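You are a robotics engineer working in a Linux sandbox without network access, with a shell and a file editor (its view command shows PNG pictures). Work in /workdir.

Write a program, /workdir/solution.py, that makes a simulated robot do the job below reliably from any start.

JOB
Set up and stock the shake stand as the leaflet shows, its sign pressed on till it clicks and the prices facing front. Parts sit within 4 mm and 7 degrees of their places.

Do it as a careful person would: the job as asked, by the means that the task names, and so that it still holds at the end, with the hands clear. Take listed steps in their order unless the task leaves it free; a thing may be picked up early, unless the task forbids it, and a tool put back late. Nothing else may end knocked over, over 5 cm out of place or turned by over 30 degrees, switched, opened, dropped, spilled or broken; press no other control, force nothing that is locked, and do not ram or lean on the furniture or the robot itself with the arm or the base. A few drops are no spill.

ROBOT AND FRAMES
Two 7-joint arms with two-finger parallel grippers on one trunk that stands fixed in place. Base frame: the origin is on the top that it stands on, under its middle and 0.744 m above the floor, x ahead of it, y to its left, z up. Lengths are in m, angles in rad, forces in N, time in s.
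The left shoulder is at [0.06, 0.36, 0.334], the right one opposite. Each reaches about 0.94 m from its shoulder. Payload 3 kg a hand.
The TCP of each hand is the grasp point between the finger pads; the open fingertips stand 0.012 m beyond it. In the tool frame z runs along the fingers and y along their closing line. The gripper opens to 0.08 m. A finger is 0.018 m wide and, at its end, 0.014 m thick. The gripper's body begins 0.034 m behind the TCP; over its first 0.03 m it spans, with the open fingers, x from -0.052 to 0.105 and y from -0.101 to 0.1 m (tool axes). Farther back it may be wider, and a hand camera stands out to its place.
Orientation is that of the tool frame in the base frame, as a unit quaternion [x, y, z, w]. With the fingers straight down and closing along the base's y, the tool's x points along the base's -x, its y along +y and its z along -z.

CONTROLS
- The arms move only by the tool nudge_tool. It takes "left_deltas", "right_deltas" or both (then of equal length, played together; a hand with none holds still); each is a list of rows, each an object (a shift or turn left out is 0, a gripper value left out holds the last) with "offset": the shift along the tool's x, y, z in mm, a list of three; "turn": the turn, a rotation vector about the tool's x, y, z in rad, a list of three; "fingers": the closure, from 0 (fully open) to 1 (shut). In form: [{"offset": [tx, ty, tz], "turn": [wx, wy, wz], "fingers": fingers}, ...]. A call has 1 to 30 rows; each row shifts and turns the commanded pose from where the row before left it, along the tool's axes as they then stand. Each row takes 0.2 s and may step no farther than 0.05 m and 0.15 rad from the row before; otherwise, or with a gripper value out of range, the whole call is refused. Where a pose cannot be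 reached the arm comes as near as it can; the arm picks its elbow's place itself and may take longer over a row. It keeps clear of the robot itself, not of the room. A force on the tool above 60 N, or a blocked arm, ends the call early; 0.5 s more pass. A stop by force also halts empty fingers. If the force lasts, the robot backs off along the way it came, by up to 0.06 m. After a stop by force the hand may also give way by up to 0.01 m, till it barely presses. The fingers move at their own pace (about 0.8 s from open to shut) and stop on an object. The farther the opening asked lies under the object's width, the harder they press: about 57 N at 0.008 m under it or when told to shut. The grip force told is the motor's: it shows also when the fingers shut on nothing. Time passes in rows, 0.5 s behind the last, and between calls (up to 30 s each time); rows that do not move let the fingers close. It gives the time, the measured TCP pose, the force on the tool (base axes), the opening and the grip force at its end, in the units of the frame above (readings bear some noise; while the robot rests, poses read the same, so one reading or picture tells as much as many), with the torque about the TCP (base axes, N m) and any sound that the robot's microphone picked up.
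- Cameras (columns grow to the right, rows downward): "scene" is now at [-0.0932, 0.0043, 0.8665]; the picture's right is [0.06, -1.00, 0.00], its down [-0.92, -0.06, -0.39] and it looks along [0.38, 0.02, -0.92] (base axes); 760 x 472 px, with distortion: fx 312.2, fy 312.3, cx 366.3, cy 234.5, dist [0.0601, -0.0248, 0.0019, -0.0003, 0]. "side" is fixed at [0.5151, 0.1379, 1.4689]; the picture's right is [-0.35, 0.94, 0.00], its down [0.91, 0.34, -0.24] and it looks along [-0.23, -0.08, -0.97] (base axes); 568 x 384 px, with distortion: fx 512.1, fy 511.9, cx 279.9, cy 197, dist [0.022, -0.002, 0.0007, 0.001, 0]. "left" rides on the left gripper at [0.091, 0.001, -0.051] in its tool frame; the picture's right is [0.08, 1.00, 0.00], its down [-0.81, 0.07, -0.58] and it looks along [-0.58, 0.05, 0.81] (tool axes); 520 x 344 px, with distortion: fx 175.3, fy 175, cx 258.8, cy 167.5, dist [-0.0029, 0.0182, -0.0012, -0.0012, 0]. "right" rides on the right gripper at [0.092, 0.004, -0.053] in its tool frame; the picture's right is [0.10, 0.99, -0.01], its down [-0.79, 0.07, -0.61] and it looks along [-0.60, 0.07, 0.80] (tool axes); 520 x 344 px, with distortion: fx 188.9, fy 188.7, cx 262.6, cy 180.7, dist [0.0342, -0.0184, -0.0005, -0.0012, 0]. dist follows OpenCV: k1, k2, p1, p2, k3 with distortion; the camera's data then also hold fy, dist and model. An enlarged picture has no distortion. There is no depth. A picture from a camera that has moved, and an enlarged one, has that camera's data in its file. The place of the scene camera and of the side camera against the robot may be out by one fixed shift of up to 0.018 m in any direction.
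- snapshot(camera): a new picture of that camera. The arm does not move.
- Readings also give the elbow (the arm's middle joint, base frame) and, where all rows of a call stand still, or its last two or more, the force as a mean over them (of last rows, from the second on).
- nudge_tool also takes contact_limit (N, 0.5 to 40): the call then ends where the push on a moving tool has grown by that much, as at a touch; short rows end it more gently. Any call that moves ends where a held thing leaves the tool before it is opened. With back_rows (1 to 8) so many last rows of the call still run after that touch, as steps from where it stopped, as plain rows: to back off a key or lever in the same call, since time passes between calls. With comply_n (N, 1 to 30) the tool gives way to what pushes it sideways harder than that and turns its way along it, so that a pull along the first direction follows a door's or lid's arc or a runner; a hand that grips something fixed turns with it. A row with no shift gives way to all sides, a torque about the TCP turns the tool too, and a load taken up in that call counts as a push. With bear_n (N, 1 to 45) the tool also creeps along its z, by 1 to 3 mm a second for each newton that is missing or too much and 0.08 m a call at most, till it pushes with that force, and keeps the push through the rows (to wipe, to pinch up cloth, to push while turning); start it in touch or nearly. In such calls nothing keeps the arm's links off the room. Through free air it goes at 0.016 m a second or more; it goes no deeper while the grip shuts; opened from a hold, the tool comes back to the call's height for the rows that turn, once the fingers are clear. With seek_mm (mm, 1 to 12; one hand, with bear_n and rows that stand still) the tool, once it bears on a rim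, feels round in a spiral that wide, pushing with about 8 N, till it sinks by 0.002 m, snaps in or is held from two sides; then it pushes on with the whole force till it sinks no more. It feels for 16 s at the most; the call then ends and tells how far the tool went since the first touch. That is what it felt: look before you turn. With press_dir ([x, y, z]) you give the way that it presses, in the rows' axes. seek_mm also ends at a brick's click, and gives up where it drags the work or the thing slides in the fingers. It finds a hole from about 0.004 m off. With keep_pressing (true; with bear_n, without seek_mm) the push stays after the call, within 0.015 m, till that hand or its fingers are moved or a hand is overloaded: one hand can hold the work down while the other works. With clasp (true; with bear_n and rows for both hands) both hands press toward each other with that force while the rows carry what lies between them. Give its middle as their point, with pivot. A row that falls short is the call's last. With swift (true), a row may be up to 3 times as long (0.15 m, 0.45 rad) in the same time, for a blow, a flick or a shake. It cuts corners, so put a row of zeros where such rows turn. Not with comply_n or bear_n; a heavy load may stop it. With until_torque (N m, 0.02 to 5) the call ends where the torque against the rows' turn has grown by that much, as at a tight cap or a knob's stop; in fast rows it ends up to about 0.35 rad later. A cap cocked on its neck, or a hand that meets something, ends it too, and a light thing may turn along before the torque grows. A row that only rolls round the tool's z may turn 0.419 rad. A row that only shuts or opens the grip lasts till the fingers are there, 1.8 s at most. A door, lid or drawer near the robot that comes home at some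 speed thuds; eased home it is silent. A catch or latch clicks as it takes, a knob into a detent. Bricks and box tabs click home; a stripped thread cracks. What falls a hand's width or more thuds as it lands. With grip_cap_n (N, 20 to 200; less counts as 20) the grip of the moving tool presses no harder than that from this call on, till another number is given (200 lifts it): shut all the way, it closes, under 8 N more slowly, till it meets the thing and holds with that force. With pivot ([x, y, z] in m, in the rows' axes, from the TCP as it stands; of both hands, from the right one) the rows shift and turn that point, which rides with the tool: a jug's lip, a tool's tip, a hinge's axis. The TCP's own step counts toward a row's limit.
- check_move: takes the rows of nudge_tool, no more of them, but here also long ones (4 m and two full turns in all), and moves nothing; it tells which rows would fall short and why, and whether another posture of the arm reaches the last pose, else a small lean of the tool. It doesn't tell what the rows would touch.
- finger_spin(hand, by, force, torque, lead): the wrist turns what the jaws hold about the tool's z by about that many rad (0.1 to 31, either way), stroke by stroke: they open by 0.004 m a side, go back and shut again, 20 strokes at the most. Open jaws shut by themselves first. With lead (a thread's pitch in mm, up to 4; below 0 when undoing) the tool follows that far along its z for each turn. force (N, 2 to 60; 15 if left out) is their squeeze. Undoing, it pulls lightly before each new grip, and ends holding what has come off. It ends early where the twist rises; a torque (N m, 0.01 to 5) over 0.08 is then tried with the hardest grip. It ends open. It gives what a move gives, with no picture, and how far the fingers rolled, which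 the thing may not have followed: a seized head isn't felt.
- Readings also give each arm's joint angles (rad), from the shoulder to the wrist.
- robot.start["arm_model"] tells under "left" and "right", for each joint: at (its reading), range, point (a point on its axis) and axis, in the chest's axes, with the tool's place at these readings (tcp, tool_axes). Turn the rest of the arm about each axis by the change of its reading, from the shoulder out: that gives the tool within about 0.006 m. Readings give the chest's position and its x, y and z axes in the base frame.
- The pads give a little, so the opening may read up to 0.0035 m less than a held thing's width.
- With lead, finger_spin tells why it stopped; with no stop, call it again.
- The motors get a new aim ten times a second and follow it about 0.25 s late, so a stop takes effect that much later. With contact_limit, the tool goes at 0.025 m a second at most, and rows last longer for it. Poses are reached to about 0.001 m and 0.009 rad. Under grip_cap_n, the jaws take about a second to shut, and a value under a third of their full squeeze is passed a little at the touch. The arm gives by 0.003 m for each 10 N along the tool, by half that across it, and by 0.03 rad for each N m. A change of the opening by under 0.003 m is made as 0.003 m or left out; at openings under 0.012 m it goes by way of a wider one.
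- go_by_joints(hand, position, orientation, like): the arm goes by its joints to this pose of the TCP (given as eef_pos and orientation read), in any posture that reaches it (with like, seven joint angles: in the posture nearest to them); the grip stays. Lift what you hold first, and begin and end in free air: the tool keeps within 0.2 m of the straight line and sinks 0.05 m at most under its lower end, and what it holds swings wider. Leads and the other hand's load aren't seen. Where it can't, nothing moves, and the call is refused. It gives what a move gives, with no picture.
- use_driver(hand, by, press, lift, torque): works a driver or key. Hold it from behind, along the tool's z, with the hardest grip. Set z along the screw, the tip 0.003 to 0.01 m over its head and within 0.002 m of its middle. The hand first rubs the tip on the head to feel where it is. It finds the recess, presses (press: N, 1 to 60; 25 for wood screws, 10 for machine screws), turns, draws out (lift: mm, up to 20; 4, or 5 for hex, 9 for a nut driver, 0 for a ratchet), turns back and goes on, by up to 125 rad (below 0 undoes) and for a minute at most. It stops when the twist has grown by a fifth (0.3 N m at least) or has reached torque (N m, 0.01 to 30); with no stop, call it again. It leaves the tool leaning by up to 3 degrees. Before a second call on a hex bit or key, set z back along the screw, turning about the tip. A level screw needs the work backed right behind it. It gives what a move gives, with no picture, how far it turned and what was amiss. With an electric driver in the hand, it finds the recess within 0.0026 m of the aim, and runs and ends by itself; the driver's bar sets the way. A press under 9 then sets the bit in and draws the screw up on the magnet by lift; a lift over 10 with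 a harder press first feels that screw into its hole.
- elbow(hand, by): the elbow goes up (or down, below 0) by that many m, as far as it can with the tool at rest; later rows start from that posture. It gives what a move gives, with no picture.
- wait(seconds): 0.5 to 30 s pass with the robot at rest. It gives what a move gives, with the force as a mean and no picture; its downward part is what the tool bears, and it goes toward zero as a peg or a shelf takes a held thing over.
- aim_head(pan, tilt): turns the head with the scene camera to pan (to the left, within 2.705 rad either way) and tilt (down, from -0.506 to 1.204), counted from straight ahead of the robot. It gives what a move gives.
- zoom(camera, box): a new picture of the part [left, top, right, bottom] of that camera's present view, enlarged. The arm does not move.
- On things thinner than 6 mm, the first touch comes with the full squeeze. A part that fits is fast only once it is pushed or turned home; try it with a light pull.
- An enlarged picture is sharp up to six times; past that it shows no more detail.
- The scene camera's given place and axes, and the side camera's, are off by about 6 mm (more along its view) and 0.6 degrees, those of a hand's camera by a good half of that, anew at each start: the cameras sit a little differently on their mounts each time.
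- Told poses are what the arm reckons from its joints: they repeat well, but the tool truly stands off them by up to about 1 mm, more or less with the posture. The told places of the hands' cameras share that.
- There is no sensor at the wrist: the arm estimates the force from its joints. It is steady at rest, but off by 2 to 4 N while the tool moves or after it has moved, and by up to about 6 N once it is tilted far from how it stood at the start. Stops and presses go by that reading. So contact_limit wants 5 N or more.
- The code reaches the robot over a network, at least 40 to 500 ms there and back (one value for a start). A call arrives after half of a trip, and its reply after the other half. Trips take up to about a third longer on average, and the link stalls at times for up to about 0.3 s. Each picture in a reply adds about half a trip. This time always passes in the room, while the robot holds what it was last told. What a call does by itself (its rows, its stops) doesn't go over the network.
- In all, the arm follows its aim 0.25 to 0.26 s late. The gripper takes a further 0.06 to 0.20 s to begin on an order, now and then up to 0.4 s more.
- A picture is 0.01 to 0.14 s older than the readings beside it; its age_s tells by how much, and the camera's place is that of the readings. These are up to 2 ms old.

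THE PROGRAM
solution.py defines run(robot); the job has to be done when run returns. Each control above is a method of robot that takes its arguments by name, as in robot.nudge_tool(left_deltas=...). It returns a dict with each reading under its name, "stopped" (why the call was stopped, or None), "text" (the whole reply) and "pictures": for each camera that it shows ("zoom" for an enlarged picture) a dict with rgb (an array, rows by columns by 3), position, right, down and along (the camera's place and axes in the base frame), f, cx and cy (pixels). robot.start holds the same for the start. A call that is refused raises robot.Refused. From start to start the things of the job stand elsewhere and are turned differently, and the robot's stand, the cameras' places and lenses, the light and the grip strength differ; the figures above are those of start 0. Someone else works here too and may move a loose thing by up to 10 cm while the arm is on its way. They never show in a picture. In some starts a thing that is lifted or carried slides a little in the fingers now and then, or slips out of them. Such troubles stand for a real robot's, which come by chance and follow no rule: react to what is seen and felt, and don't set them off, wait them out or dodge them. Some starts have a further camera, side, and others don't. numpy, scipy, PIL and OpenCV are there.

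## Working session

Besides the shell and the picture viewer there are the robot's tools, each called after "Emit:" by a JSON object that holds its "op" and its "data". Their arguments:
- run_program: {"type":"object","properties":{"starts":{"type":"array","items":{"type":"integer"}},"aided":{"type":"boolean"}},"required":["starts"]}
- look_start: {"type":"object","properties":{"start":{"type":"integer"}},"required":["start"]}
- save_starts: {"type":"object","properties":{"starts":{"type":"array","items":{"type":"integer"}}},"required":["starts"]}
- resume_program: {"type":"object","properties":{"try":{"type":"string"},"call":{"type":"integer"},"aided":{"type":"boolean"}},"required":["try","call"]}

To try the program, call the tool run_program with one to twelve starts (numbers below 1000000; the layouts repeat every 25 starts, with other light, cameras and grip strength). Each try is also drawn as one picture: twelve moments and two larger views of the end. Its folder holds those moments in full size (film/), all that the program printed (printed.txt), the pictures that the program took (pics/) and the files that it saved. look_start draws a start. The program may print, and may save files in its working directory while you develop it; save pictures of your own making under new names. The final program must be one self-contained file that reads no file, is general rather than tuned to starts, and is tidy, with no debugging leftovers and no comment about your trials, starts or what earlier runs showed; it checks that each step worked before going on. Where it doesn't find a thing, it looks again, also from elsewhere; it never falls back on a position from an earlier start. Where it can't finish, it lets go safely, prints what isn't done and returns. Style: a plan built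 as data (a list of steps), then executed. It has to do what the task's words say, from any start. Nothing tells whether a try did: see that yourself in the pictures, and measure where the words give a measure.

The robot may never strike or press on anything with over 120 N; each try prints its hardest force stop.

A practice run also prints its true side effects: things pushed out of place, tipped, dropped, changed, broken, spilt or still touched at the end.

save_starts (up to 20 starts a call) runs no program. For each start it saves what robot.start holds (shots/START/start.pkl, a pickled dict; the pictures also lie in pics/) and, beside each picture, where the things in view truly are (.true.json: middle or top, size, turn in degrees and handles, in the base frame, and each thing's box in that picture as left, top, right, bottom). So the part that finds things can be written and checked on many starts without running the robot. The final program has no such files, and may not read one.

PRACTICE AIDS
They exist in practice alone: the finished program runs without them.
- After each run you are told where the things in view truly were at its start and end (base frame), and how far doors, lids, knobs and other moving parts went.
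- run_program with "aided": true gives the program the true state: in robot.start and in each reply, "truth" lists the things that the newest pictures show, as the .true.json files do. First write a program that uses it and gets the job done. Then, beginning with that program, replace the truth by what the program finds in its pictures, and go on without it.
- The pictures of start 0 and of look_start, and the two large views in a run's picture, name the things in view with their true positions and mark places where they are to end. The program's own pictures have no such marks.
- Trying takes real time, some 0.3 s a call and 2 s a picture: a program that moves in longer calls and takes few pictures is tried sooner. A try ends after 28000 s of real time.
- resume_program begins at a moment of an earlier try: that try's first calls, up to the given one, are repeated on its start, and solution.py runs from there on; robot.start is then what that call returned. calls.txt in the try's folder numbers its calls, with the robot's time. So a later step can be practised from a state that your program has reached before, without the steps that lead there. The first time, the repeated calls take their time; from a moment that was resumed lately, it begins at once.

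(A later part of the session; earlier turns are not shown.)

```bash
cd /workdir && cat dev/hooks.py dev/a2.py dev/e9.py dev/ld.py dev/off.py show.py dev/layouts.py dev/lib1.py
```

```text
import pickle,time,traceback
KIND={'stand base':'base','punched back panel':'panel','header sign':'sign','lane divider':'divider','price ticket':'ticket','shake bottle':'bottle','slotted block':'rack'}
TRUTHF=open('truth.txt','w');SWINGS=open('swings.txt','w');LOGF=open('log.txt','w');DEV={'n':0,'t':0,'truth':[],'t0':time.time()}
def log(*a): print('[%d|%.0f|%.0f]'%(DEV.get('calls',0),DEV['t'],time.time()-DEV['t0']),*a,file=LOGF,flush=True)
def rnd(a,k=1): return np.round(np.asarray(a,float),k).tolist()
_call=Rig.call
def call(self,control,**k):
    DEV['calls']=DEV.get('calls',0)+1
    if control=='go_by_joints': q0=self.joints(k['hand'])
    try: r=_call(self,control,**k)
    except Trouble as e:
        log('   REFUSED',e,*((k['hand'],q0.tolist(),rnd(k['like'],3)) if control=='go_by_joints' else ()));raise
    if control=='go_by_joints':
        print(k['hand'],q0.tolist(),rnd(k['like'],3),round(r['t']-DEV['t'],1),file=SWINGS,flush=True)
        if np.abs(self.joints(k['hand'])-k['like']).max()>0.12: log('   ODD POSTURE',k['hand'],q0.tolist(),rnd(k['like'],3),self.joints(k['hand']).tolist())
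    DEV['t']=r.get('t',DEV['t'])
    if control in('zoom','snapshot'):
        DEV['truth']=r.get('truth') or []
        for t in DEV['truth']:
            if 'size' in t:
                L=DEV.setdefault('seen',{}).setdefault(t['name'],[])
                if not any(np.linalg.norm(np.subtract(c,t['centre']))<0.004 for c in L): L.append(t['centre']);print(DEV['calls'],round(DEV['t']),t['name'],t['centre'],t['yaw'],t['tilt'],file=TRUTHF,flush=True)
    if r.get('stopped') or r.get('heard'): log('   !',control,(r.get('stopped') or '')[:110],r.get('heard'))
    return r
Rig.call=call
_picture=Scene.picture
def picture(self,camera,*a,**k):
    v=_picture(self,camera,*a,**k);DEV['n']+=1;v.n=DEV['n']
    d={k:x for k,x in v.__dict__.items() if k not in('image','covers')};d['covers']=[s.__dict__ for s in v.covers];self.solids()
    pickle.dump(dict(view=d,truth=DEV['truth'],scale=self.scale,table=self.table,things=[{k:x for k,x in t.__dict__.items() if k in('kind','pose','colour')} for t in self.things],state={k:v for k,v in self.rig.readings.items() if k not in('pictures','arm_model','truth')}),open('p%03d.pkl'%v.n,'wb'))
    return v
Scene.picture=picture
def true_error(thing,scale):
    c=[t for t in DEV['truth'] if KIND.get(t['name'])==thing.kind and 'size' in t]
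    if not c: return ''
    M=thing.pose@shift(z=thing.shape.height*scale*MM/2)
    t=min(c,key=lambda t:np.linalg.norm(t['centre']-M[:3,3]))
    return 'TRUE %s yaw %.1f tilt %s'%(rnd(apply(inverse(M),t['centre'])/MM),(t['yaw']-np.degrees(yaw_of(M))+45)%90-45,t['tilt'])
_fit=fit
def fit(*a,**k):
    DEV['fit']=_fit(*a,**k);return DEV['fit']
_measure=Scene.measure
def measure(self,thing,views,*a,**k):
    self.solids();old=thing.pose;ok=_measure(self,thing,views,*a,**k);d=inverse(old)@DEV['fit'].pose
    log('  measure',thing.kind,[v.n for v in views],ok,'%.2f'%DEV['fit'].share,'moved',rnd(d[:3,3]/MM),rnd(np.degrees(rotation_vector(d))),true_error(thing,self.scale))
    return ok
Scene.measure=measure
def aided_survey(scene,robot,noise=1):
    rng=np.random.default_rng(0);T=robot.start['truth']
    scene.park('right','left');scene.picture('scene');T=T+DEV['truth']
    for t in T:
        k=KIND.get(t['name'])
        if k in('base','bottle','sign') and 'size' in t:
            P=shift(*t['centre'][:2],scene.table)@turn(z=np.radians(t['yaw']))
            if k=='sign': k='rack';P=P@HALF_TURN@shift(y=-0.0045)
            if not any(gap_between(P,x.pose)[0]<0.03 for x in scene.every(k)): scene.things.append(Thing(k,P@shift(*rng.normal(size=2)*0.003*noise)@turn(z=rng.normal()*0.02*noise)))
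    L=[t for t in T if 'leaflet' in t['name']][0]
    scene.room=[Solid(shift(*L['centre'])@turn(z=np.radians(L['yaw']))@turn(x=-np.arctan2(L['size'][1],L['size'][2]))@shift(y=0.077),np.array([L['size'][0]/2,0.08,np.hypot(*L['size'][1:])/2])),box((-500,1000),(-1500,1500),(-100,0)),box((L['centre'][0]*1000+115,1500),(-1500,1500),(-100,2000)),box((-500,1000),(L['centre'][1]*1000+990,1500),(0,250))]
RACK_PLACES=[('panel',0,55,0),('sign',0,4.5,0),('divider',-135,0,90),('divider',135,0,90)]+[('ticket',x,-55,180) for x in(-75,0,75)]
def run(robot):
    try: run2(robot)
    except Exception: log(traceback.format_exc())
def run2(robot):
    rig=Rig(robot);sc=Scene(rig);aided_survey(sc,robot)
    base,rack=sc.the('base'),sc.the('rack')
    def stock(): 
        sc.things[:]=[t for t in sc.things if t.kind in('base','rack','bottle')]+[Thing(k,sc.on(rack,x,y,6)@turn(z=np.radians(a))) for k,x,y,a in RACK_PLACES]
    stock();sc.calibrate_cameras();s=sc.scale;log('calibrated',s,sc.table,true_error(base,s),{h:(rnd(m[:3,3]/MM),rnd(rotation_vector(m)*1000)) for h,m in sc.mounts.items()});stock()
    pts=np.concatenate([sc.points(rack),sc.points(sc.the('panel'))]);R=rack.pose[:3,:3]
    views=[sc.look_at('left',pts,[R@direction(90+k*a,e) for a in(70,90) for e in(50,60,70)],0.3) for k in(-1,1)]
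    sc.measure(rack,views,spread(5,5,yaw=2));stock();sc.measure(rack,views,spread(1,1,yaw=0.5));stock()
    LOOSE=dict(panel=spread(0.7,0.5,0.3,2.5,0,0.2),sign=spread(0.7,0.5,0.3,1,0,0.2),divider=spread(0.7,0.5,0.3,2.5,0,0.3),ticket=spread(0.7,0.5,0.3,2.5,0,0.6),bottle=spread(4,4,0.3))
    for t in sc.things[-7:]: sc.measure(t,views,LOOSE[t.kind]+spread(1,1))
    def st(h,name):
        r=rig.readings;log('  ',name,'open',r[h+'_opening'],'grip',r[h+'_grip_force'],'F',r[h+'_contact_force'],'M',r[h+'_moment'])
    Q=turn(z=np.pi/2);I=np.eye(4)
    steps=[('panel',(0,PANEL_SLOT,FLOOR),I,34,0),('sign',(0,PANEL_SLOT,FLOOR+138),I,12,0.7)]+[('divider',(30*k,TRAY_MIDDLE,FLOOR),Q,34,0.7) for k in(-1,1)]+[('bottle',(x,y,FLOOR),I,30,0.6) for y in ROWS.values() for x in LANES]+[('ticket',(LANES[k],TICKET_SLOT,FLOOR+3),turn(y=0.05*(k-1)),10,0.3) for k in(1,0,2)]
    done=[]
    for kind,at,rot,entry,away in steps:
        part=[t for t in sc.things if t.kind==kind and t not in done][0];done.append(part)
        goal=lambda:sc.on(base,*at)@rot
        skip=[part]+[t for t in done if t.kind==kind=='ticket'];S=sc.room+sc.solids(skip);best=(np.inf,);t0=time.time()
        for g in grips_of(kind,s)[:3 if kind=='bottle' else 99]:
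            if g.cost+1.2>best[0]: break
            for h in HANDS:
                ld=Space(rig,h,S,g.width,part.solids(s,inverse(g.pose)),PARKED)
                a=best_approach(Space(rig,h,S,g.opening,other_joints=PARKED),ld,part.pose,part.shape.symmetries(),g)
                if a.cost>99: continue
                c=best_approach(Space(rig,h,S,max(g.width+0.006,0.014),other_joints=PARKED),ld,goal(),part.shape.symmetries(),g,entry*MM+0.012,-base.pose[:3,1]*away,a.joints)
                if g.cost+a.cost+c.cost<best[0]: best=(g.cost+a.cost+c.cost,h,g,a,c)
        log(kind,at,best[:2],'%.1fs'%(time.time()-t0))
        if best[0]>99: continue
        _,h,g,a,c=best
        sc.park(other_hand(h));rig.set_opening(h,max(0.05,g.opening));sc.travel(h,a.joints);part.pose=part.pose@a.turn
        rig.call('wait',seconds=0.5)
        if not sc.measure(part,[sc.picture(h,sc.points(part))],LOOSE[kind]): log('EVENT not there');sc.picture(h);sc.picture('scene');continue
        rig.set_opening(h,g.opening)
        T=part.pose@g.pose
        rig.glide(h,shift(z=0.03)@T);rig.glide(h,T,contact_limit=8)
        rig.set_opening(h,0);st(h,'shut')
        if abs(rig.opening(h)-g.width)>0.003: log('EVENT bad grip');sc.picture(h);rig.set_opening(h,g.opening);rig.glide(h,shift(z=0.08)@T);sc.picture(h);continue
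        sc.held[h]=(part,g.pose)
        rig.glide(h,shift(z=0.02)@T,speed=0.04)
        rig.glide(h,*[shift(*o)@T for o in a.offsets[1:]])
        sc.travel(h,c.joints);rig.call('wait',seconds=0.5);st(h,'carried');sc.solids()
        v=sc.picture(h,np.concatenate([sc.points(part),sc.points(base)]))
        log('  in hand',true_error(part,s))
        if rig.opening(h)<0.4*g.width: log('EVENT lost');del sc.held[h];sc.things.remove(part);sc.park(h);sc.picture('scene');continue
        sc.measure(part,[v],spread(0,2,2,2) if kind=='ticket' else spread(2,0.2,2,0,2,0))
        sc.measure(base,[sc.picture(h,sc.points(base))],spread(1,1,yaw=0.4))
        G=goal()
        if kind=='sign':
            p=sc.the('panel');sc.measure(p,[v],spread(1.2,0.4,0.3,1.5,0,0.3))
            G=shift(*sc.on(p,0,0,150)[:3,3])@turn(z=yaw_of(p.pose))@shift(z=-12*s*MM)
        T=G@c.turn@g.pose
        rig.glide(h,*[shift(*o)@T for o in c.offsets[:0:-1]]);F=np.eye(4)
        for up in(0.003,):
            W=shift(z=entry*s*MM+up)@T;rig.glide(h,W@F,speed=0.03);e=inverse(W)@rig.pose(h);F=F@blend(np.eye(4),inverse(e),0.8)
            log('   err',rnd(e[:3,3]/MM),rnd(rotation_vector(e)*1000))
        left=lambda:((rig.pose(h)-T)[:3,3]@base.pose[:3,:3]*1000).round(1)
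        rig.glide(h,shift(z=-0.003*(kind=='sign'))@T@F,contact_limit=8,speed=0.025);st(h,'down');log('   left over',left())
        if left()[2]>entry*s-3: return
        if kind=='sign':
            r=rig.nudge(h,[{}]*12,bear_n=45 if kind=='sign' else 15,press_dir=(rig.pose(h)[:3,:3].T@-UP).tolist());st(h,'pressed');rig.aims[h]=rig.pose(h);log('   left over',left())
            if left()[2]>5: return
        rig.set_opening(h,max(g.width+0.006,0.014));del sc.held[h]
        rig.glide(h,*[shift(*o)@T for o in c.offsets[1:]])
        part.pose=G
        sc.measure(part,[sc.picture(h,sc.points(part))],LOOSE[kind]+spread(1,1,1))
    sc.park(h)
def run(robot):
    try: run2(robot)
    except Exception: log(traceback.format_exc())
def run2(robot):
    rig=Rig(robot);sc=Scene(rig)
    sc.room=[box((-500,1000),(-1500,1500),(-100,300)),box((630,1000),(-1500,1500),(0,2000))]
    for h in HANDS: rig.glide(h,shift(-0.14,0,0.08)@rig.pose(h),speed=0.2)
    for h,x,y in(('left',0.32,0.08),('left',0.28,0.4),('right',0.32,-0.12),('right',0.28,-0.45)):
        sc.park(other_hand(h))
        tool=shift(x,y,0.52)@FINGERS_DOWN@turn(y=LOOK_TILT)@shift(*-sc.brackets[h][:3,3])
        c,q=sc.space(h).best_posture([tool],rig.joints(h));log(h,c,q)
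        sc.view_from(h,q)
exec(open('/workdir/dev/off.py').read())
from PIL import Image
from mont import mont
def rnd(a,k=1): return np.round(np.asarray(a,float),k).tolist()
def last(): return sorted(glob.glob('/workdir/runs/*'))[-1]
def ldv(run,n):
    if isinstance(run,int): run=glob.glob('/workdir/runs/%03d_*'%run)[0]
    d=pickle.load(open('%s/p%03d.pkl'%(run,n),'rb'));v=View.__new__(View);v.__dict__.update(d['view'])
    v.covers=[Solid(**s) for s in v.covers];v.image=v.rgb.astype(np.float32);v.d=d;v.things=[Thing(**t) for t in d['things']]
    return v
def draw(v,items,k=2,solids=(),gain=None):
    a=v.rgb*(gain or 230/np.percentile(v.rgb,99));im=cv2.resize(np.clip(a,0,255).astype(np.uint8),None,fx=k,fy=k,interpolation=cv2.INTER_CUBIC)
    for shape,pose,s in items:
        P=moved(pose,s,np.zeros(7));e=apply(P,shape.edges_seen_from(apply(np.linalg.inv(P),v.eye)))
        ok=v.shows(e.mean(1),[x.placed(pose,s) for x in shape.solids]+list(solids),0.0003)
        for (p,q),o in zip((v.project(e)+0.5)*k-0.5,ok):
            if o: m=p+(q-p)*0.5;cv2.line(im,tuple((p*16).astype(int).tolist()),tuple((m*16).astype(int).tolist()),(255,0,0),1,cv2.LINE_AA,4)
    cv2.putText(im,str(v.__dict__.get('n','')),(3,14),0,0.5,(0,255,255))
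    return Image.fromarray(im)
def recal(V,P0,s):
    M=[]
    for v in V:
        f=Fit(P0,s)
        for sp in(spread(7,7,yaw=3,size=0.05),spread(2,2,0,.4,.4,1,0.015)): f=fit([v],SHAPES['base'],f.pose,f.scale,sp)
        M+=f.matches
    return calibrate(M,P0,s,{h:np.eye(4) for h in HANDS})
import sys,glob,pickle,time; sys.path[:0]=['/workdir/dev','/workdir']
exec(''.join(open(f).read() for f in sorted(glob.glob('/workdir/src/*.py'))))
from tools import truth
class Fake:
    Refused=Exception
    def __init__(s,k): s.start=pickle.load(open(f'/workdir/shots/{k}/start.pkl','rb'))
import sys,pickle,numpy as np
from PIL import Image,ImageDraw
from mont import mont
ims=[]
for f in sys.argv[3:]:
    a=(lambda d:d.get('view',d)['rgb'])(pickle.load(open(f,'rb'))) if f.endswith('pkl') else np.array(Image.open(f).convert('RGB'))
    a=np.clip(a*(230/np.percentile(a,99)),0,255).astype(np.uint8)
    w=int(520*float(sys.argv[2]));i=Image.fromarray(a).resize((w,w*a.shape[0]//a.shape[1]),Image.LANCZOS);ImageDraw.Draw(i).text((2,2),f.split('/')[-1],fill='red');ims.append(i)
mont(ims,'v/a.png',int(sys.argv[1]))
def layout(k):
    t={}
    for j in(k,k+25,k+50,k+75):
        for n,v in truth(j).items():
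            for a in v:
                L=t.setdefault(n,[])
                if not any(np.hypot(*np.subtract(a['centre'],b['centre'])[:2])<0.01 for b in L): L.append(a)
    b=t['base'][0];s=b['size'][0]/0.2;z=b['foot_top_z'][0]
    P=lambda a,zz=z:shift(*a['centre'][:2],zz)@turn(z=np.radians(a['yaw']))
    rack=P(t['sign'][0])@HALF_TURN@shift(y=-4.5*s*MM)
    L=t.get('leaflet',[dict(centre=[0.62,-0.2,0.13],size=[0.42,0.2,0.27],yaw=-90)])[0]
    flips=[abs((a['yaw']-t['sign'][0]['yaw']+180)%360-180)>90 for a in sorted(t['ticket'],key=lambda a:apply(inverse(rack),a['centre'])[0])]
    return dict(s=s,z=z,base=P(b),rack=rack,bottles=[P(a) for a in t['bottle']],leaflet=L,flips=flips)
def things_of(l):
    s=l['s'];at=lambda T,x,y,z:T@shift(x*s*MM,y*s*MM,z*s*MM)
    B,R=l['base'],l['rack'];Q=turn(z=np.pi/2)
    jobs=[(Thing('panel',at(R,0,55,6)@turn(x=0.05)),at(B,0,PANEL_SLOT,FLOOR)),(Thing('sign',at(R,0,4.5,6)),at(B,0,PANEL_SLOT,FLOOR+138))]
    jobs+=[(Thing('divider',at(R,135*k,0,6)@Q),at(B,30*k,TRAY_MIDDLE,FLOOR)@Q) for k in(-1,1)]
    spots=[at(B,x,y,FLOOR) for y in ROWS.values() for x in LANES]
    jobs+=[(Thing('bottle',p),g) for p,g in zip(l['bottles'],spots)]
    jobs+=[(Thing('ticket',at(R,75*(k-1),-55,6)@(np.eye(4) if l['flips'][k] else HALF_TURN)),at(B,LANES[lane],TICKET_SLOT,FLOOR+4)) for k,lane in((2,1),(0,2),(1,0))]
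    L=l['leaflet']
    fixed=[Solid(shift(*L['centre'])@turn(z=np.radians(L['yaw']))@turn(x=-np.arctan2(L['size'][1],L['size'][2]))@shift(y=0.077),np.array([L['size'][0]/2,0.08,np.hypot(*L['size'][1:])/2])),box((-500,1000),(-1500,1500),(-100,l['z']*1000)),box((L['centre'][0]*1000+115,1500),(-1500,1500),(-100,2000)),box((-500,1000),(L['centre'][1]*1000+990,1500),(0,250))]
    return [Thing('base',B),Thing('rack',R)],jobs,fixed
import pickle,time
PARK=np.array([-1.2,-0.3,0,2.1,0,1.3,0])
class Probe:
    def __init__(s,robot):
        s.r=robot
        if 'arm_model' not in robot.start: robot.start['arm_model']=ARM_MODEL
        s.rig=Rig(robot);s.n=0;s.cam={}
    def camera(s,h):
        if h not in s.cam:
            v=View(h,s.rig.call('snapshot',camera=h)['pictures'][h],np.eye(4));s.cam[h]=(v,inverse(s.rig.pose(h))@v.told)
        return s.cam[h]
    def snap(s,cam,name,P=None,rad=0.1):
        rig=s.rig
        if P is None: r=rig.call('snapshot',camera=cam);p=r['pictures'][cam]
        else:
            if cam in HANDS: v,M=s.camera(cam);v.pose=rig.pose(cam)@M
            else: v=View(cam,rig.call('snapshot',camera=cam)['pictures'][cam],np.eye(4))
            c=v.project(P);r=v.focal[0]*rad/apply(inverse(v.pose),P)[2];h=np.minimum(r*v.size/v.size[1],v.size/2);c=np.clip(c,h,v.size-h)
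            r=rig.call('zoom',camera=cam,box=[*(c-h),*(c+h)]);p=r['pictures']['zoom']
        s.n+=1;d=dict(p);d['camera']=cam;d['truth']=r.get('truth');d['state']={k:v for k,v in rig.readings.items() if k not in('pictures','arm_model')}
        pickle.dump(d,open('p%02d_%s.pkl'%(s.n,name),'wb'))
        return r.get('truth',[])
    def travel(s,h,q,load=()):
        sp=Space(s.rig,h,[box((-500,1000),(-1500,1500),(-100,130))],s.rig.opening(h),load)
        if np.shape(q)==(4,4): q=sp.best_posture([q],s.rig.joints(h))[1]
        s.rig.swing(h,sp.path(s.rig.joints(h),q))
    def look(s,h,P,d,dist):
        sp=Space(s.rig,h,[box((-500,1000),(-1500,1500),(-100,130)),box((520,1000),(-1000,-300),(0,300))],0.08);c=s.camera(h)[1][:3,3];best=(np.inf,None);d=unit(d)
        for roll in np.linspace(0,6.28,12,endpoint=False):
            T=shift(*P)@turn(z=np.arctan2(d[1],d[0]))@turn(y=np.arccos(d[2]))@shift(z=dist)@FINGERS_DOWN@turn(z=roll)@turn(y=0.35)@shift(*-c)
            if sp.hand_gap(T)[0]>0.025: best=min(best,sp.best_posture([T],s.rig.joints(h)),key=lambda x:x[0])
        if best[1] is None: print('no look');return False
        s.travel(h,best[1]);return True
ARM_MODEL= {'left': {'range': [[-2.86234, 2.86234], [-1.72788, 1.72788], [-2.86234, 2.86234], [0.10472, 3.03687], [-2.86234, 2.86234], [-0.57596, 3.12414], [-3.64774, 2.07694]], 'point': [[0.06, 0.36, 0.0], [0.06, 0.36, 0.0], [0.1228, 0.3257, 0.3078], [0.1882, 0.279, 0.2893], [0.5007, 0.0557, 0.2071], [0.5007, 0.0557, 0.2071], [0.572, 0.0042, 0.1001]], 'axis': [[0.0, 0.0, -1.0], [0.4794, 0.8776, 0.0], [-0.1987, 0.1085, -0.974], [0.5764, 0.8168, -0.0266], [-0.739, 0.5348, 0.4098], [0.5864, 0.8101, 0.0002], [0.0001, -0.0003, 1.0]]}, 'right': {'range': [[-2.86234, 2.86234], [-1.72788, 1.72788], [-2.86234, 2.86234], [0.10472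, 3.03687], [-2.86234, 2.86234], [-0.57596, 3.12414], [-3.64774, 2.07694]], 'point': [[0.06, -0.36, 0.0], [0.06, -0.36, 0.0], [0.0276, -0.3607, 0.3144], [0.1097, -0.3606, 0.3228], [0.4851, -0.3597, 0.2076], [0.4851, -0.3597, 0.2076], [0.5733, -0.3595, 0.1007]], 'axis': [[0.0, 0.0, 1.0], [-0.0216, 0.9998, 0.0], [-0.1025, -0.0022, 0.9947], [-0.0016, 1.0, 0.0021], [0.873, 0.0024, -0.4877], [-0.0027, 1.0, 0.0001], [0.0012, 0.0001, -1.0]]}}
```

Emit:
{"op": "run_program", "data": {"starts": [101,102,103,104,105,106,107,108,109,110,111], "aided": true}}

```text
start 101: the program ran to its end; ended at 26 s after 19 calls; force stops 0; side effects: none; picture: runs/021_start101/film.png
truly, at the start (base frame, m): stand base middle [0.378, 0.145, 0.023], turned -81.0 degrees; punched back panel middle [0.334, 0.434, 0.08], turned -103.0 degrees; lane divider middle [0.314, 0.577, 0.034], turned 77.0 degrees; lane divider middle [0.255, 0.313, 0.034], turned 77.0 degrees; price ticket middle [0.231, 0.457, 0.026], turned 77.0 degrees; shake bottle middle [0.303, -0.187, 0.061], turned 69.0 degrees; shake bottle middle [0.31, -0.1, 0.061], turned 39.0 degrees; price ticket middle [0.214, 0.384, 0.026], turned 77.0 degrees; shake bottle middle [0.162, -0.279, 0.061], turned 133.0 degrees; shake bottle middle [0.157, 0.057, 0.061], turned 171.0 degrees; price ticket middle [0.247, 0.53, 0.026], turned 77.0 degrees; shake bottle middle [0.148, -0.056, 0.061], turned -143.0 degrees; shake bottle middle [0.372, -0.028, 0.061], turned 98.0 degrees; header sign middle [0.289, 0.444, 0.034], turned 77.0 degrees; stand leaflet middle [0.599, -0.169, 0.138], turned -89.0 degrees; stapler arm middle [0.642, -0.571, 0.037], turned to -0.0 degrees (shut 0.0, open 9.0)
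truly, at the end (base frame, m): stand base middle [0.378, 0.145, 0.023], turned -81.0 degrees; punched back panel middle [0.334, 0.434, 0.08], turned -103.0 degrees; lane divider middle [0.314, 0.577, 0.034], turned 77.0 degrees; lane divider middle [0.255, 0.313, 0.034], turned 77.0 degrees; price ticket middle [0.231, 0.457, 0.026], turned 77.0 degrees; shake bottle middle [0.303, -0.187, 0.061], turned 69.0 degrees; shake bottle middle [0.31, -0.1, 0.061], turned 39.0 degrees; price ticket middle [0.214, 0.384, 0.026], turned 77.0 degrees; shake bottle middle [0.162, -0.279, 0.061], turned 133.0 degrees; shake bottle middle [0.157, 0.057, 0.061], turned 171.0 degrees; price ticket middle [0.247, 0.53, 0.026], turned 77.0 degrees; shake bottle middle [0.148, -0.056, 0.061], turned -143.0 degrees; shake bottle middle [0.372, -0.028, 0.061], turned 98.0 degrees; header sign middle [0.289, 0.444, 0.034], turned 77.0 degrees; yellow-collared spray head middle [0.294, 0.866, 0.098], turned -90.0 degrees; purple-collared spray head middle [0.364, 0.867, 0.098], turned -90.0 degrees
truly, parts that move: stapler arm turns from 0 (shut) to 9 (open) degrees: -0 at the start, -0 to -0 on the way, -0 at the end

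start 102: the program ran to its end; ended at 28 s after 20 calls; force stops 0; side effects: none; picture: runs/021_start102/film.png
truly, at the start (base frame, m): stand base middle [0.374, 0.146, 0.014], turned -8.0 degrees; punched back panel middle [0.465, 0.477, 0.071], turned -55.0 degrees; lane divider middle [0.346, 0.558, 0.025], turned 125.0 degrees; lane divider middle [0.501, 0.339, 0.025], turned 125.0 degrees; price ticket middle [0.379, 0.416, 0.017], turned 125.0 degrees; shake bottle middle [0.202, 0.236, 0.052], turned -97.0 degrees; shake bottle middle [0.464, -0.112, 0.052], turned -81.0 degrees; price ticket middle [0.422, 0.356, 0.017], turned 125.0 degrees; shake bottle middle [0.241, -0.074, 0.052], turned -119.0 degrees; shake bottle middle [0.231, -0.258, 0.052], turned -136.0 degrees; price ticket middle [0.336, 0.477, 0.017], turned 125.0 degrees; shake bottle middle [0.354, -0.214, 0.052], turned -113.0 degrees; shake bottle middle [0.432, -0.031, 0.052], turned 145.0 degrees; header sign middle [0.428, 0.451, 0.025], turned 125.0 degrees; stand leaflet middle [0.649, -0.168, 0.122], turned -89.0 degrees; slotted block middle [0.424, 0.448, -0.001], turned -55.0 degrees
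truly, at the end (base frame, m): stand base middle [0.374, 0.146, 0.014], turned -8.0 degrees; punched back panel middle [0.465, 0.477, 0.071], turned -55.0 degrees; lane divider middle [0.346, 0.558, 0.025], turned 125.0 degrees; lane divider middle [0.501, 0.339, 0.025], turned 125.0 degrees; price ticket middle [0.379, 0.416, 0.017], turned 125.0 degrees; shake bottle middle [0.202, 0.236, 0.052], turned -97.0 degrees; shake bottle middle [0.464, -0.112, 0.052], turned -81.0 degrees; price ticket middle [0.422, 0.356, 0.017], turned 125.0 degrees; shake bottle middle [0.241, -0.074, 0.052], turned -119.0 degrees; shake bottle middle [0.231, -0.258, 0.052], turned -136.0 degrees; price ticket middle [0.336, 0.477, 0.017], turned 125.0 degrees; shake bottle middle [0.354, -0.214, 0.052], turned -113.0 degrees; shake bottle middle [0.432, -0.031, 0.052], turned 145.0 degrees; header sign middle [0.428, 0.451, 0.025], turned 125.0 degrees; yellow-collared spray head middle [0.296, 0.882, 0.089], turned -88.0 degrees; purple-collared spray head middle [0.366, 0.885, 0.089], turned -88.0 degrees
truly, parts that move: stapler arm turns from 0 (shut) to 9 (open) degrees: -0 at the start, -0 to -0 on the way, -0 at the end

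start 103: the program ran to its end; ended at 26 s after 19 calls; force stops 0; side effects: none; picture: runs/021_start103/film.png
truly, at the start (base frame, m): stand base middle [0.4, 0.125, 0.015], turned 0.0 degrees; punched back panel middle [0.375, 0.404, 0.071], turned -87.0 degrees; lane divider middle [0.317, 0.535, 0.026], turned 93.0 degrees; lane divider middle [0.332, 0.268, 0.026], turned 93.0 degrees; price ticket middle [0.27, 0.398, 0.018], turned 93.0 degrees; shake bottle middle [0.398, -0.167, 0.053], turned 34.0 degrees; shake bottle middle [0.221, -0.007, 0.053], turned -12.0 degrees; price ticket middle [0.274, 0.324, 0.018], turned 93.0 degrees; shake bottle middle [0.099, -0.167, 0.053], turned 17.0 degrees; shake bottle middle [0.205, -0.259, 0.053], turned 100.0 degrees; price ticket middle [0.266, 0.472, 0.018], turned 93.0 degrees; shake bottle middle [0.314, -0.051, 0.053], turned 154.0 degrees; shake bottle middle [0.361, -0.289, 0.053], turned 79.0 degrees; header sign middle [0.329, 0.402, 0.026], turned 93.0 degrees; stand leaflet middle [0.628, -0.252, 0.135], turned -91.0 degrees; slotted block middle [0.324, 0.401, 0.0], turned -87.0 degrees
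truly, at the end (base frame, m): stand base middle [0.4, 0.125, 0.015], turned 0.0 degrees; punched back panel middle [0.375, 0.404, 0.071], turned -87.0 degrees; lane divider middle [0.317, 0.535, 0.026], turned 93.0 degrees; lane divider middle [0.332, 0.268, 0.026], turned 93.0 degrees; price ticket middle [0.27, 0.398, 0.018], turned 93.0 degrees; shake bottle middle [0.398, -0.167, 0.053], turned 34.0 degrees; shake bottle middle [0.221, -0.007, 0.053], turned -12.0 degrees; price ticket middle [0.274, 0.324, 0.018], turned 93.0 degrees; shake bottle middle [0.099, -0.167, 0.053], turned 17.0 degrees; shake bottle middle [0.205, -0.259, 0.053], turned 100.0 degrees; price ticket middle [0.266, 0.472, 0.018], turned 93.0 degrees; shake bottle middle [0.314, -0.051, 0.053], turned 154.0 degrees; shake bottle middle [0.361, -0.289, 0.053], turned 79.0 degrees; header sign middle [0.329, 0.402, 0.026], turned 93.0 degrees; yellow-collared spray head middle [0.36, 0.813, 0.09], turned -92.0 degrees; yellow trigger middle [0.361, 0.842, 0.137], turned to -0.0 degrees (shut 0.0, open 20.0)
truly, parts that move: yellow trigger turns from 0 (shut) to 20 (open) degrees: -0 at the start, -0 to -0 on the way, -0 at the end

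start 104: the program ran to its end; ended at 25 s after 19 calls; force stops 0; side effects: none; picture: runs/021_start104/film.png
truly, at the start (base frame, m): stand base middle [0.184, 0.041, 0.017], turned -91.0 degrees; punched back panel middle [0.309, 0.352, 0.075], turned -106.0 degrees; lane divider middle [0.298, 0.498, 0.028], turned 74.0 degrees; lane divider middle [0.221, 0.236, 0.028], turned 74.0 degrees; price ticket middle [0.206, 0.383, 0.02], turned 74.0 degrees; shake bottle middle [0.459, 0.137, 0.056], turned 89.0 degrees; shake bottle middle [0.326, -0.208, 0.056], turned 3.0 degrees; price ticket middle [0.184, 0.31, 0.02], turned 74.0 degrees; shake bottle middle [0.104, -0.137, 0.056], turned 63.0 degrees; shake bottle middle [0.424, -0.206, 0.056], turned 102.0 degrees; price ticket middle [0.227, 0.456, 0.02], turned 74.0 degrees; shake bottle middle [0.465, -0.065, 0.056], turned -67.0 degrees; shake bottle middle [0.381, 0.052, 0.056], turned -124.0 degrees; header sign middle [0.264, 0.366, 0.028], turned 74.0 degrees; stand leaflet middle [0.631, -0.23, 0.136], turned -89.0 degrees; calculator middle [0.575, 0.53, 0.002], turned -76.0 degrees
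truly, at the end (base frame, m): stand base middle [0.184, 0.041, 0.017], turned -91.0 degrees; punched back panel middle [0.309, 0.352, 0.075], turned -106.0 degrees; lane divider middle [0.298, 0.498, 0.028], turned 74.0 degrees; lane divider middle [0.221, 0.236, 0.028], turned 74.0 degrees; price ticket middle [0.206, 0.383, 0.02], turned 74.0 degrees; shake bottle middle [0.459, 0.137, 0.056], turned 89.0 degrees; shake bottle middle [0.326, -0.208, 0.056], turned 3.0 degrees; price ticket middle [0.184, 0.31, 0.02], turned 74.0 degrees; shake bottle middle [0.104, -0.137, 0.056], turned 63.0 degrees; shake bottle middle [0.424, -0.206, 0.056], turned 102.0 degrees; price ticket middle [0.227, 0.456, 0.02], turned 74.0 degrees; shake bottle middle [0.465, -0.065, 0.056], turned -67.0 degrees; shake bottle middle [0.381, 0.052, 0.056], turned -124.0 degrees; header sign middle [0.264, 0.366, 0.028], turned 74.0 degrees; yellow-collared spray head middle [0.284, 0.831, 0.092], turned -89.0 degrees; purple-collared spray head middle [0.354, 0.833, 0.092], turned -89.0 degrees

start 105: the program ran to its end; ended at 30 s after 19 calls; force stops 0; side effects: none; picture: runs/021_start105/film.png
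truly, at the start (base frame, m): stand base middle [0.392, -0.178, 0.02], turned 106.0 degrees; punched back panel middle [0.503, 0.143, 0.073], turned -70.0 degrees; lane divider middle [0.416, 0.244, 0.03], turned 110.0 degrees; lane divider middle [0.502, 0.01, 0.03], turned 110.0 degrees; price ticket middle [0.411, 0.109, 0.023], turned 110.0 degrees; shake bottle middle [0.248, -0.358, 0.055], turned 93.0 degrees; shake bottle middle [0.172, -0.616, 0.055], turned -103.0 degrees; price ticket middle [0.435, 0.044, 0.023], turned 110.0 degrees; shake bottle middle [0.293, -0.434, 0.055], turned -85.0 degrees; shake bottle middle [0.347, -0.507, 0.055], turned 24.0 degrees; price ticket middle [0.387, 0.174, 0.023], turned 110.0 degrees; shake bottle middle [0.378, -0.662, 0.055], turned 5.0 degrees; shake bottle middle [0.421, -0.383, 0.055], turned 109.0 degrees; header sign middle [0.463, 0.129, 0.03], turned 110.0 degrees; stand leaflet middle [0.63, -0.555, 0.14], turned -90.0 degrees; slotted block middle [0.459, 0.127, 0.006], turned -70.0 degrees
truly, at the end (base frame, m): stand base middle [0.392, -0.178, 0.02], turned 106.0 degrees; punched back panel middle [0.503, 0.143, 0.073], turned -70.0 degrees; lane divider middle [0.416, 0.244, 0.03], turned 110.0 degrees; lane divider middle [0.502, 0.01, 0.03], turned 110.0 degrees; price ticket middle [0.411, 0.109, 0.023], turned 110.0 degrees; shake bottle middle [0.248, -0.358, 0.055], turned 93.0 degrees; shake bottle middle [0.172, -0.616, 0.055], turned -103.0 degrees; price ticket middle [0.435, 0.044, 0.023], turned 110.0 degrees; shake bottle middle [0.293, -0.434, 0.055], turned -85.0 degrees; shake bottle middle [0.347, -0.507, 0.055], turned 24.0 degrees; price ticket middle [0.387, 0.174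, 0.023], turned 110.0 degrees; shake bottle middle [0.378, -0.662, 0.055], turned 5.0 degrees; shake bottle middle [0.421, -0.383, 0.055], turned 109.0 degrees; header sign middle [0.463, 0.129, 0.03], turned 110.0 degrees; yellow trigger middle [0.324, 0.548, 0.144], turned to -0.0 degrees (shut 0.0, open 20.0); yellow-collared spray head middle [0.324, 0.52, 0.097], turned -90.0 degrees
truly, parts that move: yellow trigger turns from 0 (shut) to 20 (open) degrees: -0 at the start, -0 to -0 on the way, -0 at the end

start 106: the program ran to its end; ended at 32 s after 20 calls; force stops 0; side effects: none; picture: runs/021_start106/film.png
truly, at the start (base frame, m): stand base middle [0.385, 0.128, 0.016], turned 139.0 degrees; punched back panel middle [0.443, 0.427, 0.075], turned -120.0 degrees; lane divider middle [0.467, 0.573, 0.028], turned 60.0 degrees; lane divider middle [0.328, 0.333, 0.028], turned 60.0 degrees; price ticket middle [0.349, 0.482, 0.019], turned 60.0 degrees; shake bottle middle [0.367, -0.073, 0.055], turned -141.0 degrees; shake bottle middle [0.233, -0.083, 0.055], turned 93.0 degrees; price ticket middle [0.31, 0.415, 0.019], turned 60.0 degrees; shake bottle middle [0.425, -0.181, 0.055], turned 32.0 degrees; shake bottle middle [0.24, -0.205, 0.055], turned 83.0 degrees; price ticket middle [0.387, 0.548, 0.019], turned 60.0 degrees; shake bottle middle [0.352, -0.308, 0.055], turned -177.0 degrees; shake bottle middle [0.178, 0.121, 0.055], turned -164.0 degrees; header sign middle [0.402, 0.451, 0.028], turned 60.0 degrees; stand leaflet middle [0.598, -0.243, 0.119], turned -99.0 degrees; slotted block middle [0.398, 0.453, 0.001], turned -120.0 degrees
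truly, at the end (base frame, m): stand base middle [0.385, 0.128, 0.016], turned 139.0 degrees; punched back panel middle [0.443, 0.427, 0.075], turned -120.0 degrees; lane divider middle [0.467, 0.573, 0.028], turned 60.0 degrees; lane divider middle [0.328, 0.333, 0.028], turned 60.0 degrees; price ticket middle [0.349, 0.482, 0.019], turned 60.0 degrees; shake bottle middle [0.367, -0.073, 0.055], turned -141.0 degrees; shake bottle middle [0.233, -0.083, 0.055], turned 93.0 degrees; price ticket middle [0.31, 0.415, 0.019], turned 60.0 degrees; shake bottle middle [0.425, -0.181, 0.055], turned 32.0 degrees; shake bottle middle [0.24, -0.205, 0.055], turned 83.0 degrees; price ticket middle [0.387, 0.548, 0.019], turned 60.0 degrees; shake bottle middle [0.352, -0.308, 0.055], turned -177.0 degrees; shake bottle middle [0.178, 0.121, 0.055], turned -164.0 degrees; header sign middle [0.402, 0.451, 0.028], turned 60.0 degrees; yellow-collared spray head middle [0.34, 0.858, 0.091], turned -92.0 degrees; purple-collared spray head middle [0.41, 0.856, 0.091], turned -92.0 degrees
truly, parts that move: stapler arm turns from 0 (shut) to 9 (open) degrees: -0 at the start, -0 to -0 on the way, -0 at the end

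start 107: the program ran to its end; ended at 31 s after 21 calls; force stops 0; side effects: none; picture: runs/021_start107/film.png
truly, at the start (base frame, m): stand base middle [0.289, 0.181, 0.022], turned -88.0 degrees; punched back panel middle [0.294, 0.526, 0.082], turned -82.0 degrees; lane divider middle [0.22, 0.66, 0.034], turned 98.0 degrees; lane divider middle [0.261, 0.377, 0.034], turned 98.0 degrees; price ticket middle [0.183, 0.511, 0.025], turned 98.0 degrees; shake bottle middle [0.305, 0.023, 0.062], turned -52.0 degrees; shake bottle middle [0.446, 0.091, 0.062], turned 79.0 degrees; price ticket middle [0.194, 0.432, 0.025], turned 98.0 degrees; shake bottle middle [0.32, -0.081, 0.062], turned 157.0 degrees; shake bottle middle [0.364, -0.182, 0.062], turned -142.0 degrees; price ticket middle [0.172, 0.589, 0.025], turned 98.0 degrees; shake bottle middle [0.24, -0.186, 0.062], turned -66.0 degrees; shake bottle middle [0.162, 0.077, 0.062], turned -128.0 degrees; header sign middle [0.246, 0.52, 0.034], turned 98.0 degrees; yellow-collared spray head middle [0.205, 0.896, 0.096], turned -86.0 degrees; yellow trigger middle [0.203, 0.924, 0.142], turned to -0.0 degrees (shut 0.0, open 20.0)
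truly, at the end (base frame, m): stand base middle [0.289, 0.181, 0.022], turned -88.0 degrees; punched back panel middle [0.294, 0.526, 0.082], turned -82.0 degrees; lane divider middle [0.22, 0.66, 0.034], turned 98.0 degrees; lane divider middle [0.261, 0.377, 0.034], turned 98.0 degrees; price ticket middle [0.183, 0.511, 0.025], turned 98.0 degrees; shake bottle middle [0.305, 0.023, 0.062], turned -52.0 degrees; shake bottle middle [0.446, 0.091, 0.062], turned 79.0 degrees; price ticket middle [0.194, 0.432, 0.025], turned 98.0 degrees; shake bottle middle [0.32, -0.081, 0.062], turned 157.0 degrees; shake bottle middle [0.364, -0.182, 0.062], turned -142.0 degrees; price ticket middle [0.172, 0.589, 0.025], turned 98.0 degrees; shake bottle middle [0.24, -0.186, 0.062], turned -66.0 degrees; shake bottle middle [0.162, 0.077, 0.062], turned -128.0 degrees; header sign middle [0.246, 0.52, 0.034], turned 98.0 degrees; yellow-collared spray head middle [0.205, 0.896, 0.096], turned -86.0 degrees; purple-collared spray head middle [0.275, 0.901, 0.096], turned -86.0 degrees
truly, parts that move: yellow trigger turns from 0 (shut) to 20 (open) degrees: -0 at the start, -0 to -0 on the way, -0 at the end

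start 108: the program ran to its end; ended at 33 s after 19 calls; force stops 0; side effects: none; picture: runs/021_start108/film.png
truly, at the start (base frame, m): stand base middle [0.372, 0.088, 0.018], turned 111.0 degrees; punched back panel middle [0.322, 0.372, 0.073], turned -89.0 degrees; lane divider middle [0.271, 0.501, 0.029], turned 91.0 degrees; lane divider middle [0.274, 0.241, 0.029], turned 91.0 degrees; price ticket middle [0.22, 0.37, 0.021], turned 91.0 degrees; shake bottle middle [0.081, 0.077, 0.055], turned -60.0 degrees; shake bottle middle [0.216, -0.263, 0.055], turned -36.0 degrees; price ticket middle [0.221, 0.298, 0.021], turned -89.0 degrees; shake bottle middle [0.348, -0.151, 0.055], turned -172.0 degrees; shake bottle middle [0.319, -0.232, 0.055], turned -75.0 degrees; price ticket middle [0.219, 0.443, 0.021], turned 91.0 degrees; shake bottle middle [0.181, -0.121, 0.055], turned 11.0 degrees; shake bottle middle [0.198, 0.155, 0.055], turned 77.0 degrees; header sign middle [0.277, 0.371, 0.029], turned 91.0 degrees; stand leaflet middle [0.629, -0.128, 0.134], turned -84.0 degrees
truly, at the end (base frame, m): stand base middle [0.372, 0.088, 0.018], turned 111.0 degrees; punched back panel middle [0.322, 0.372, 0.073], turned -89.0 degrees; lane divider middle [0.271, 0.501, 0.029], turned 91.0 degrees; lane divider middle [0.274, 0.241, 0.029], turned 91.0 degrees; price ticket middle [0.22, 0.37, 0.021], turned 91.0 degrees; shake bottle middle [0.081, 0.077, 0.055], turned -60.0 degrees; shake bottle middle [0.216, -0.263, 0.055], turned -36.0 degrees; price ticket middle [0.221, 0.298, 0.021], turned -89.0 degrees; shake bottle middle [0.348, -0.151, 0.055], turned -172.0 degrees; shake bottle middle [0.319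, -0.232, 0.055], turned -75.0 degrees; price ticket middle [0.219, 0.443, 0.021], turned 91.0 degrees; shake bottle middle [0.181, -0.121, 0.055], turned 11.0 degrees; shake bottle middle [0.198, 0.155, 0.055], turned 77.0 degrees; header sign middle [0.277, 0.371, 0.029], turned 91.0 degrees; yellow-collared spray head middle [0.226, 0.855, 0.094], turned -85.0 degrees; purple-collared spray head middle [0.296, 0.861, 0.094], turned -85.0 degrees

start 109: the program ran to its end; ended at 26 s after 19 calls; force stops 0; side effects: none; picture: runs/021_start109/film.png
truly, at the start (base frame, m): stand base middle [0.281, 0.098, 0.014], turned -125.0 degrees; punched back panel middle [0.355, 0.39, 0.069], turned -89.0 degrees; lane divider middle [0.304, 0.52, 0.025], turned 91.0 degrees; lane divider middle [0.308, 0.258, 0.025], turned 91.0 degrees; price ticket middle [0.253, 0.388, 0.017], turned 91.0 degrees; shake bottle middle [0.352, -0.11, 0.051], turned -148.0 degrees; shake bottle middle [0.269, -0.128, 0.051], turned -152.0 degrees; price ticket middle [0.254, 0.316, 0.017], turned 91.0 degrees; shake bottle middle [0.13, -0.077, 0.051], turned 160.0 degrees; shake bottle middle [0.35, -0.226, 0.051], turned 82.0 degrees; price ticket middle [0.252, 0.461, 0.017], turned 91.0 degrees; shake bottle middle [0.448, -0.262, 0.051], turned 92.0 degrees; shake bottle middle [0.353, -0.378, 0.051], turned -115.0 degrees; header sign middle [0.311, 0.389, 0.025], turned 91.0 degrees; stand leaflet middle [0.609, -0.272, 0.126], turned -92.0 degrees; calculator middle [0.62, 0.498, 0.001], turned -123.0 degrees
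truly, at the end (base frame, m): stand base middle [0.281, 0.098, 0.014], turned -125.0 degrees; punched back panel middle [0.355, 0.39, 0.069], turned -89.0 degrees; lane divider middle [0.304, 0.52, 0.025], turned 91.0 degrees; lane divider middle [0.308, 0.258, 0.025], turned 91.0 degrees; price ticket middle [0.253, 0.388, 0.017], turned 91.0 degrees; shake bottle middle [0.352, -0.11, 0.051], turned -148.0 degrees; shake bottle middle [0.269, -0.128, 0.051], turned -152.0 degrees; price ticket middle [0.254, 0.316, 0.017], turned 91.0 degrees; shake bottle middle [0.13, -0.077, 0.051], turned 160.0 degrees; shake bottle middle [0.35, -0.226, 0.051], turned 82.0 degrees; price ticket middle [0.252, 0.461, 0.017], turned 91.0 degrees; shake bottle middle [0.448, -0.262, 0.051], turned 92.0 degrees; shake bottle middle [0.353, -0.378, 0.051], turned -115.0 degrees; header sign middle [0.311, 0.389, 0.025], turned 91.0 degrees; yellow-collared spray head middle [0.301, 0.817, 0.09], turned -90.0 degrees; purple-collared spray head middle [0.371, 0.816, 0.09], turned -90.0 degrees

start 110: the program ran to its end; ended at 36 s after 19 calls; force stops 0; side effects: none; picture: runs/021_start110/film.png
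truly, at the start (base frame, m): stand base middle [0.321, 0.131, 0.02], turned 97.0 degrees; punched back panel middle [0.338, 0.414, 0.078], turned -95.0 degrees; lane divider middle [0.299, 0.556, 0.031], turned 85.0 degrees; lane divider middle [0.273, 0.281, 0.031], turned 85.0 degrees; price ticket middle [0.23, 0.424, 0.023], turned 85.0 degrees; shake bottle middle [0.376, -0.053, 0.059], turned 16.0 degrees; shake bottle middle [0.242, -0.142, 0.059], turned 35.0 degrees; price ticket middle [0.223, 0.347, 0.023], turned 85.0 degrees; shake bottle middle [0.452, -0.352, 0.059], turned -126.0 degrees; shake bottle middle [0.175, -0.264, 0.059], turned 146.0 degrees; price ticket middle [0.237, 0.501, 0.023], turned 85.0 degrees; shake bottle middle [0.491, -0.147, 0.059], turned 155.0 degrees; shake bottle middle [0.273, -0.056, 0.059], turned 138.0 degrees; header sign middle [0.291, 0.418, 0.031], turned 85.0 degrees; stand leaflet middle [0.656, -0.22, 0.12], turned -86.0 degrees; calculator middle [0.561, 0.625, 0.005], turned -46.0 degrees
truly, at the end (base frame, m): stand base middle [0.321, 0.131, 0.02], turned 97.0 degrees; punched back panel middle [0.338, 0.414, 0.078], turned -95.0 degrees; lane divider middle [0.299, 0.556, 0.031], turned 85.0 degrees; lane divider middle [0.273, 0.281, 0.031], turned 85.0 degrees; price ticket middle [0.23, 0.424, 0.023], turned 85.0 degrees; shake bottle middle [0.376, -0.053, 0.059], turned 16.0 degrees; shake bottle middle [0.242, -0.142, 0.059], turned 35.0 degrees; price ticket middle [0.223, 0.347, 0.023], turned 85.0 degrees; shake bottle middle [0.452, -0.352, 0.059], turned -126.0 degrees; shake bottle middle [0.175, -0.264, 0.059], turned 146.0 degrees; price ticket middle [0.237, 0.501, 0.023],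 turned 85.0 degrees; shake bottle middle [0.491, -0.147, 0.059], turned 155.0 degrees; shake bottle middle [0.273, -0.056, 0.059], turned 138.0 degrees; header sign middle [0.291, 0.418, 0.031], turned 85.0 degrees; yellow-collared spray head middle [0.265, 0.822, 0.094], turned -86.0 degrees; purple-collared spray head middle [0.334, 0.827, 0.094], turned -86.0 degrees

start 111: the program ran to its end; ended at 28 s after 19 calls; force stops 0; side effects: none; picture: runs/021_start111/film.png
truly, at the start (base frame, m): stand base middle [0.321, 0.01, 0.023], turned -76.0 degrees; punched back panel middle [0.292, 0.328, 0.083], turned -98.0 degrees; lane divider middle [0.259, 0.475, 0.035], turned 82.0 degrees; lane divider middle [0.218, 0.196, 0.035], turned 82.0 degrees; price ticket middle [0.182, 0.344, 0.026], turned 82.0 degrees; shake bottle middle [0.18, -0.232, 0.063], turned 2.0 degrees; shake bottle middle [0.457, 0.121, 0.063], turned 30.0 degrees; price ticket middle [0.171, 0.267, 0.026], turned 82.0 degrees; shake bottle middle [0.428, -0.274, 0.063], turned 96.0 degrees; shake bottle middle [0.474, -0.16, 0.063], turned 84.0 degrees; price ticket middle [0.193, 0.422, 0.026], turned 82.0 degrees; shake bottle middle [0.291, -0.403, 0.063], turned -108.0 degrees; shake bottle middle [0.291, -0.184, 0.063], turned 105.0 degrees; header sign middle [0.244, 0.335, 0.035], turned 82.0 degrees; stand leaflet middle [0.67, -0.233, 0.141], turned -88.0 degrees; stapler arm middle [0.718, -0.606, 0.04], turned to -0.0 degrees (shut 0.0, open 9.0)
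truly, at the end (base frame, m): stand base middle [0.321, 0.01, 0.023], turned -76.0 degrees; punched back panel middle [0.292, 0.328, 0.083], turned -98.0 degrees; lane divider middle [0.259, 0.475, 0.035], turned 82.0 degrees; lane divider middle [0.218, 0.196, 0.035], turned 82.0 degrees; price ticket middle [0.182, 0.344, 0.026], turned 82.0 degrees; shake bottle middle [0.18, -0.232, 0.063], turned 2.0 degrees; shake bottle middle [0.457, 0.121, 0.063], turned 30.0 degrees; price ticket middle [0.171, 0.267, 0.026], turned 82.0 degrees; shake bottle middle [0.428, -0.274, 0.063], turned 96.0 degrees; shake bottle middle [0.474, -0.16, 0.063], turned 84.0 degrees; price ticket middle [0.193, 0.422, 0.026], turned 82.0 degrees; shake bottle middle [0.291, -0.403, 0.063], turned -108.0 degrees; shake bottle middle [0.291, -0.184, 0.063], turned 105.0 degrees; header sign middle [0.244, 0.335, 0.035], turned 82.0 degrees; yellow-collared spray head middle [0.263, 0.802, 0.097], turned -85.0 degrees; purple-collared spray head middle [0.333, 0.807, 0.097], turned -85.0 degrees
truly, parts that move: stapler arm turns from 0 (shut) to 9 (open) degrees: -0 at the start, -0 to -0 on the way, -0 at the end
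```

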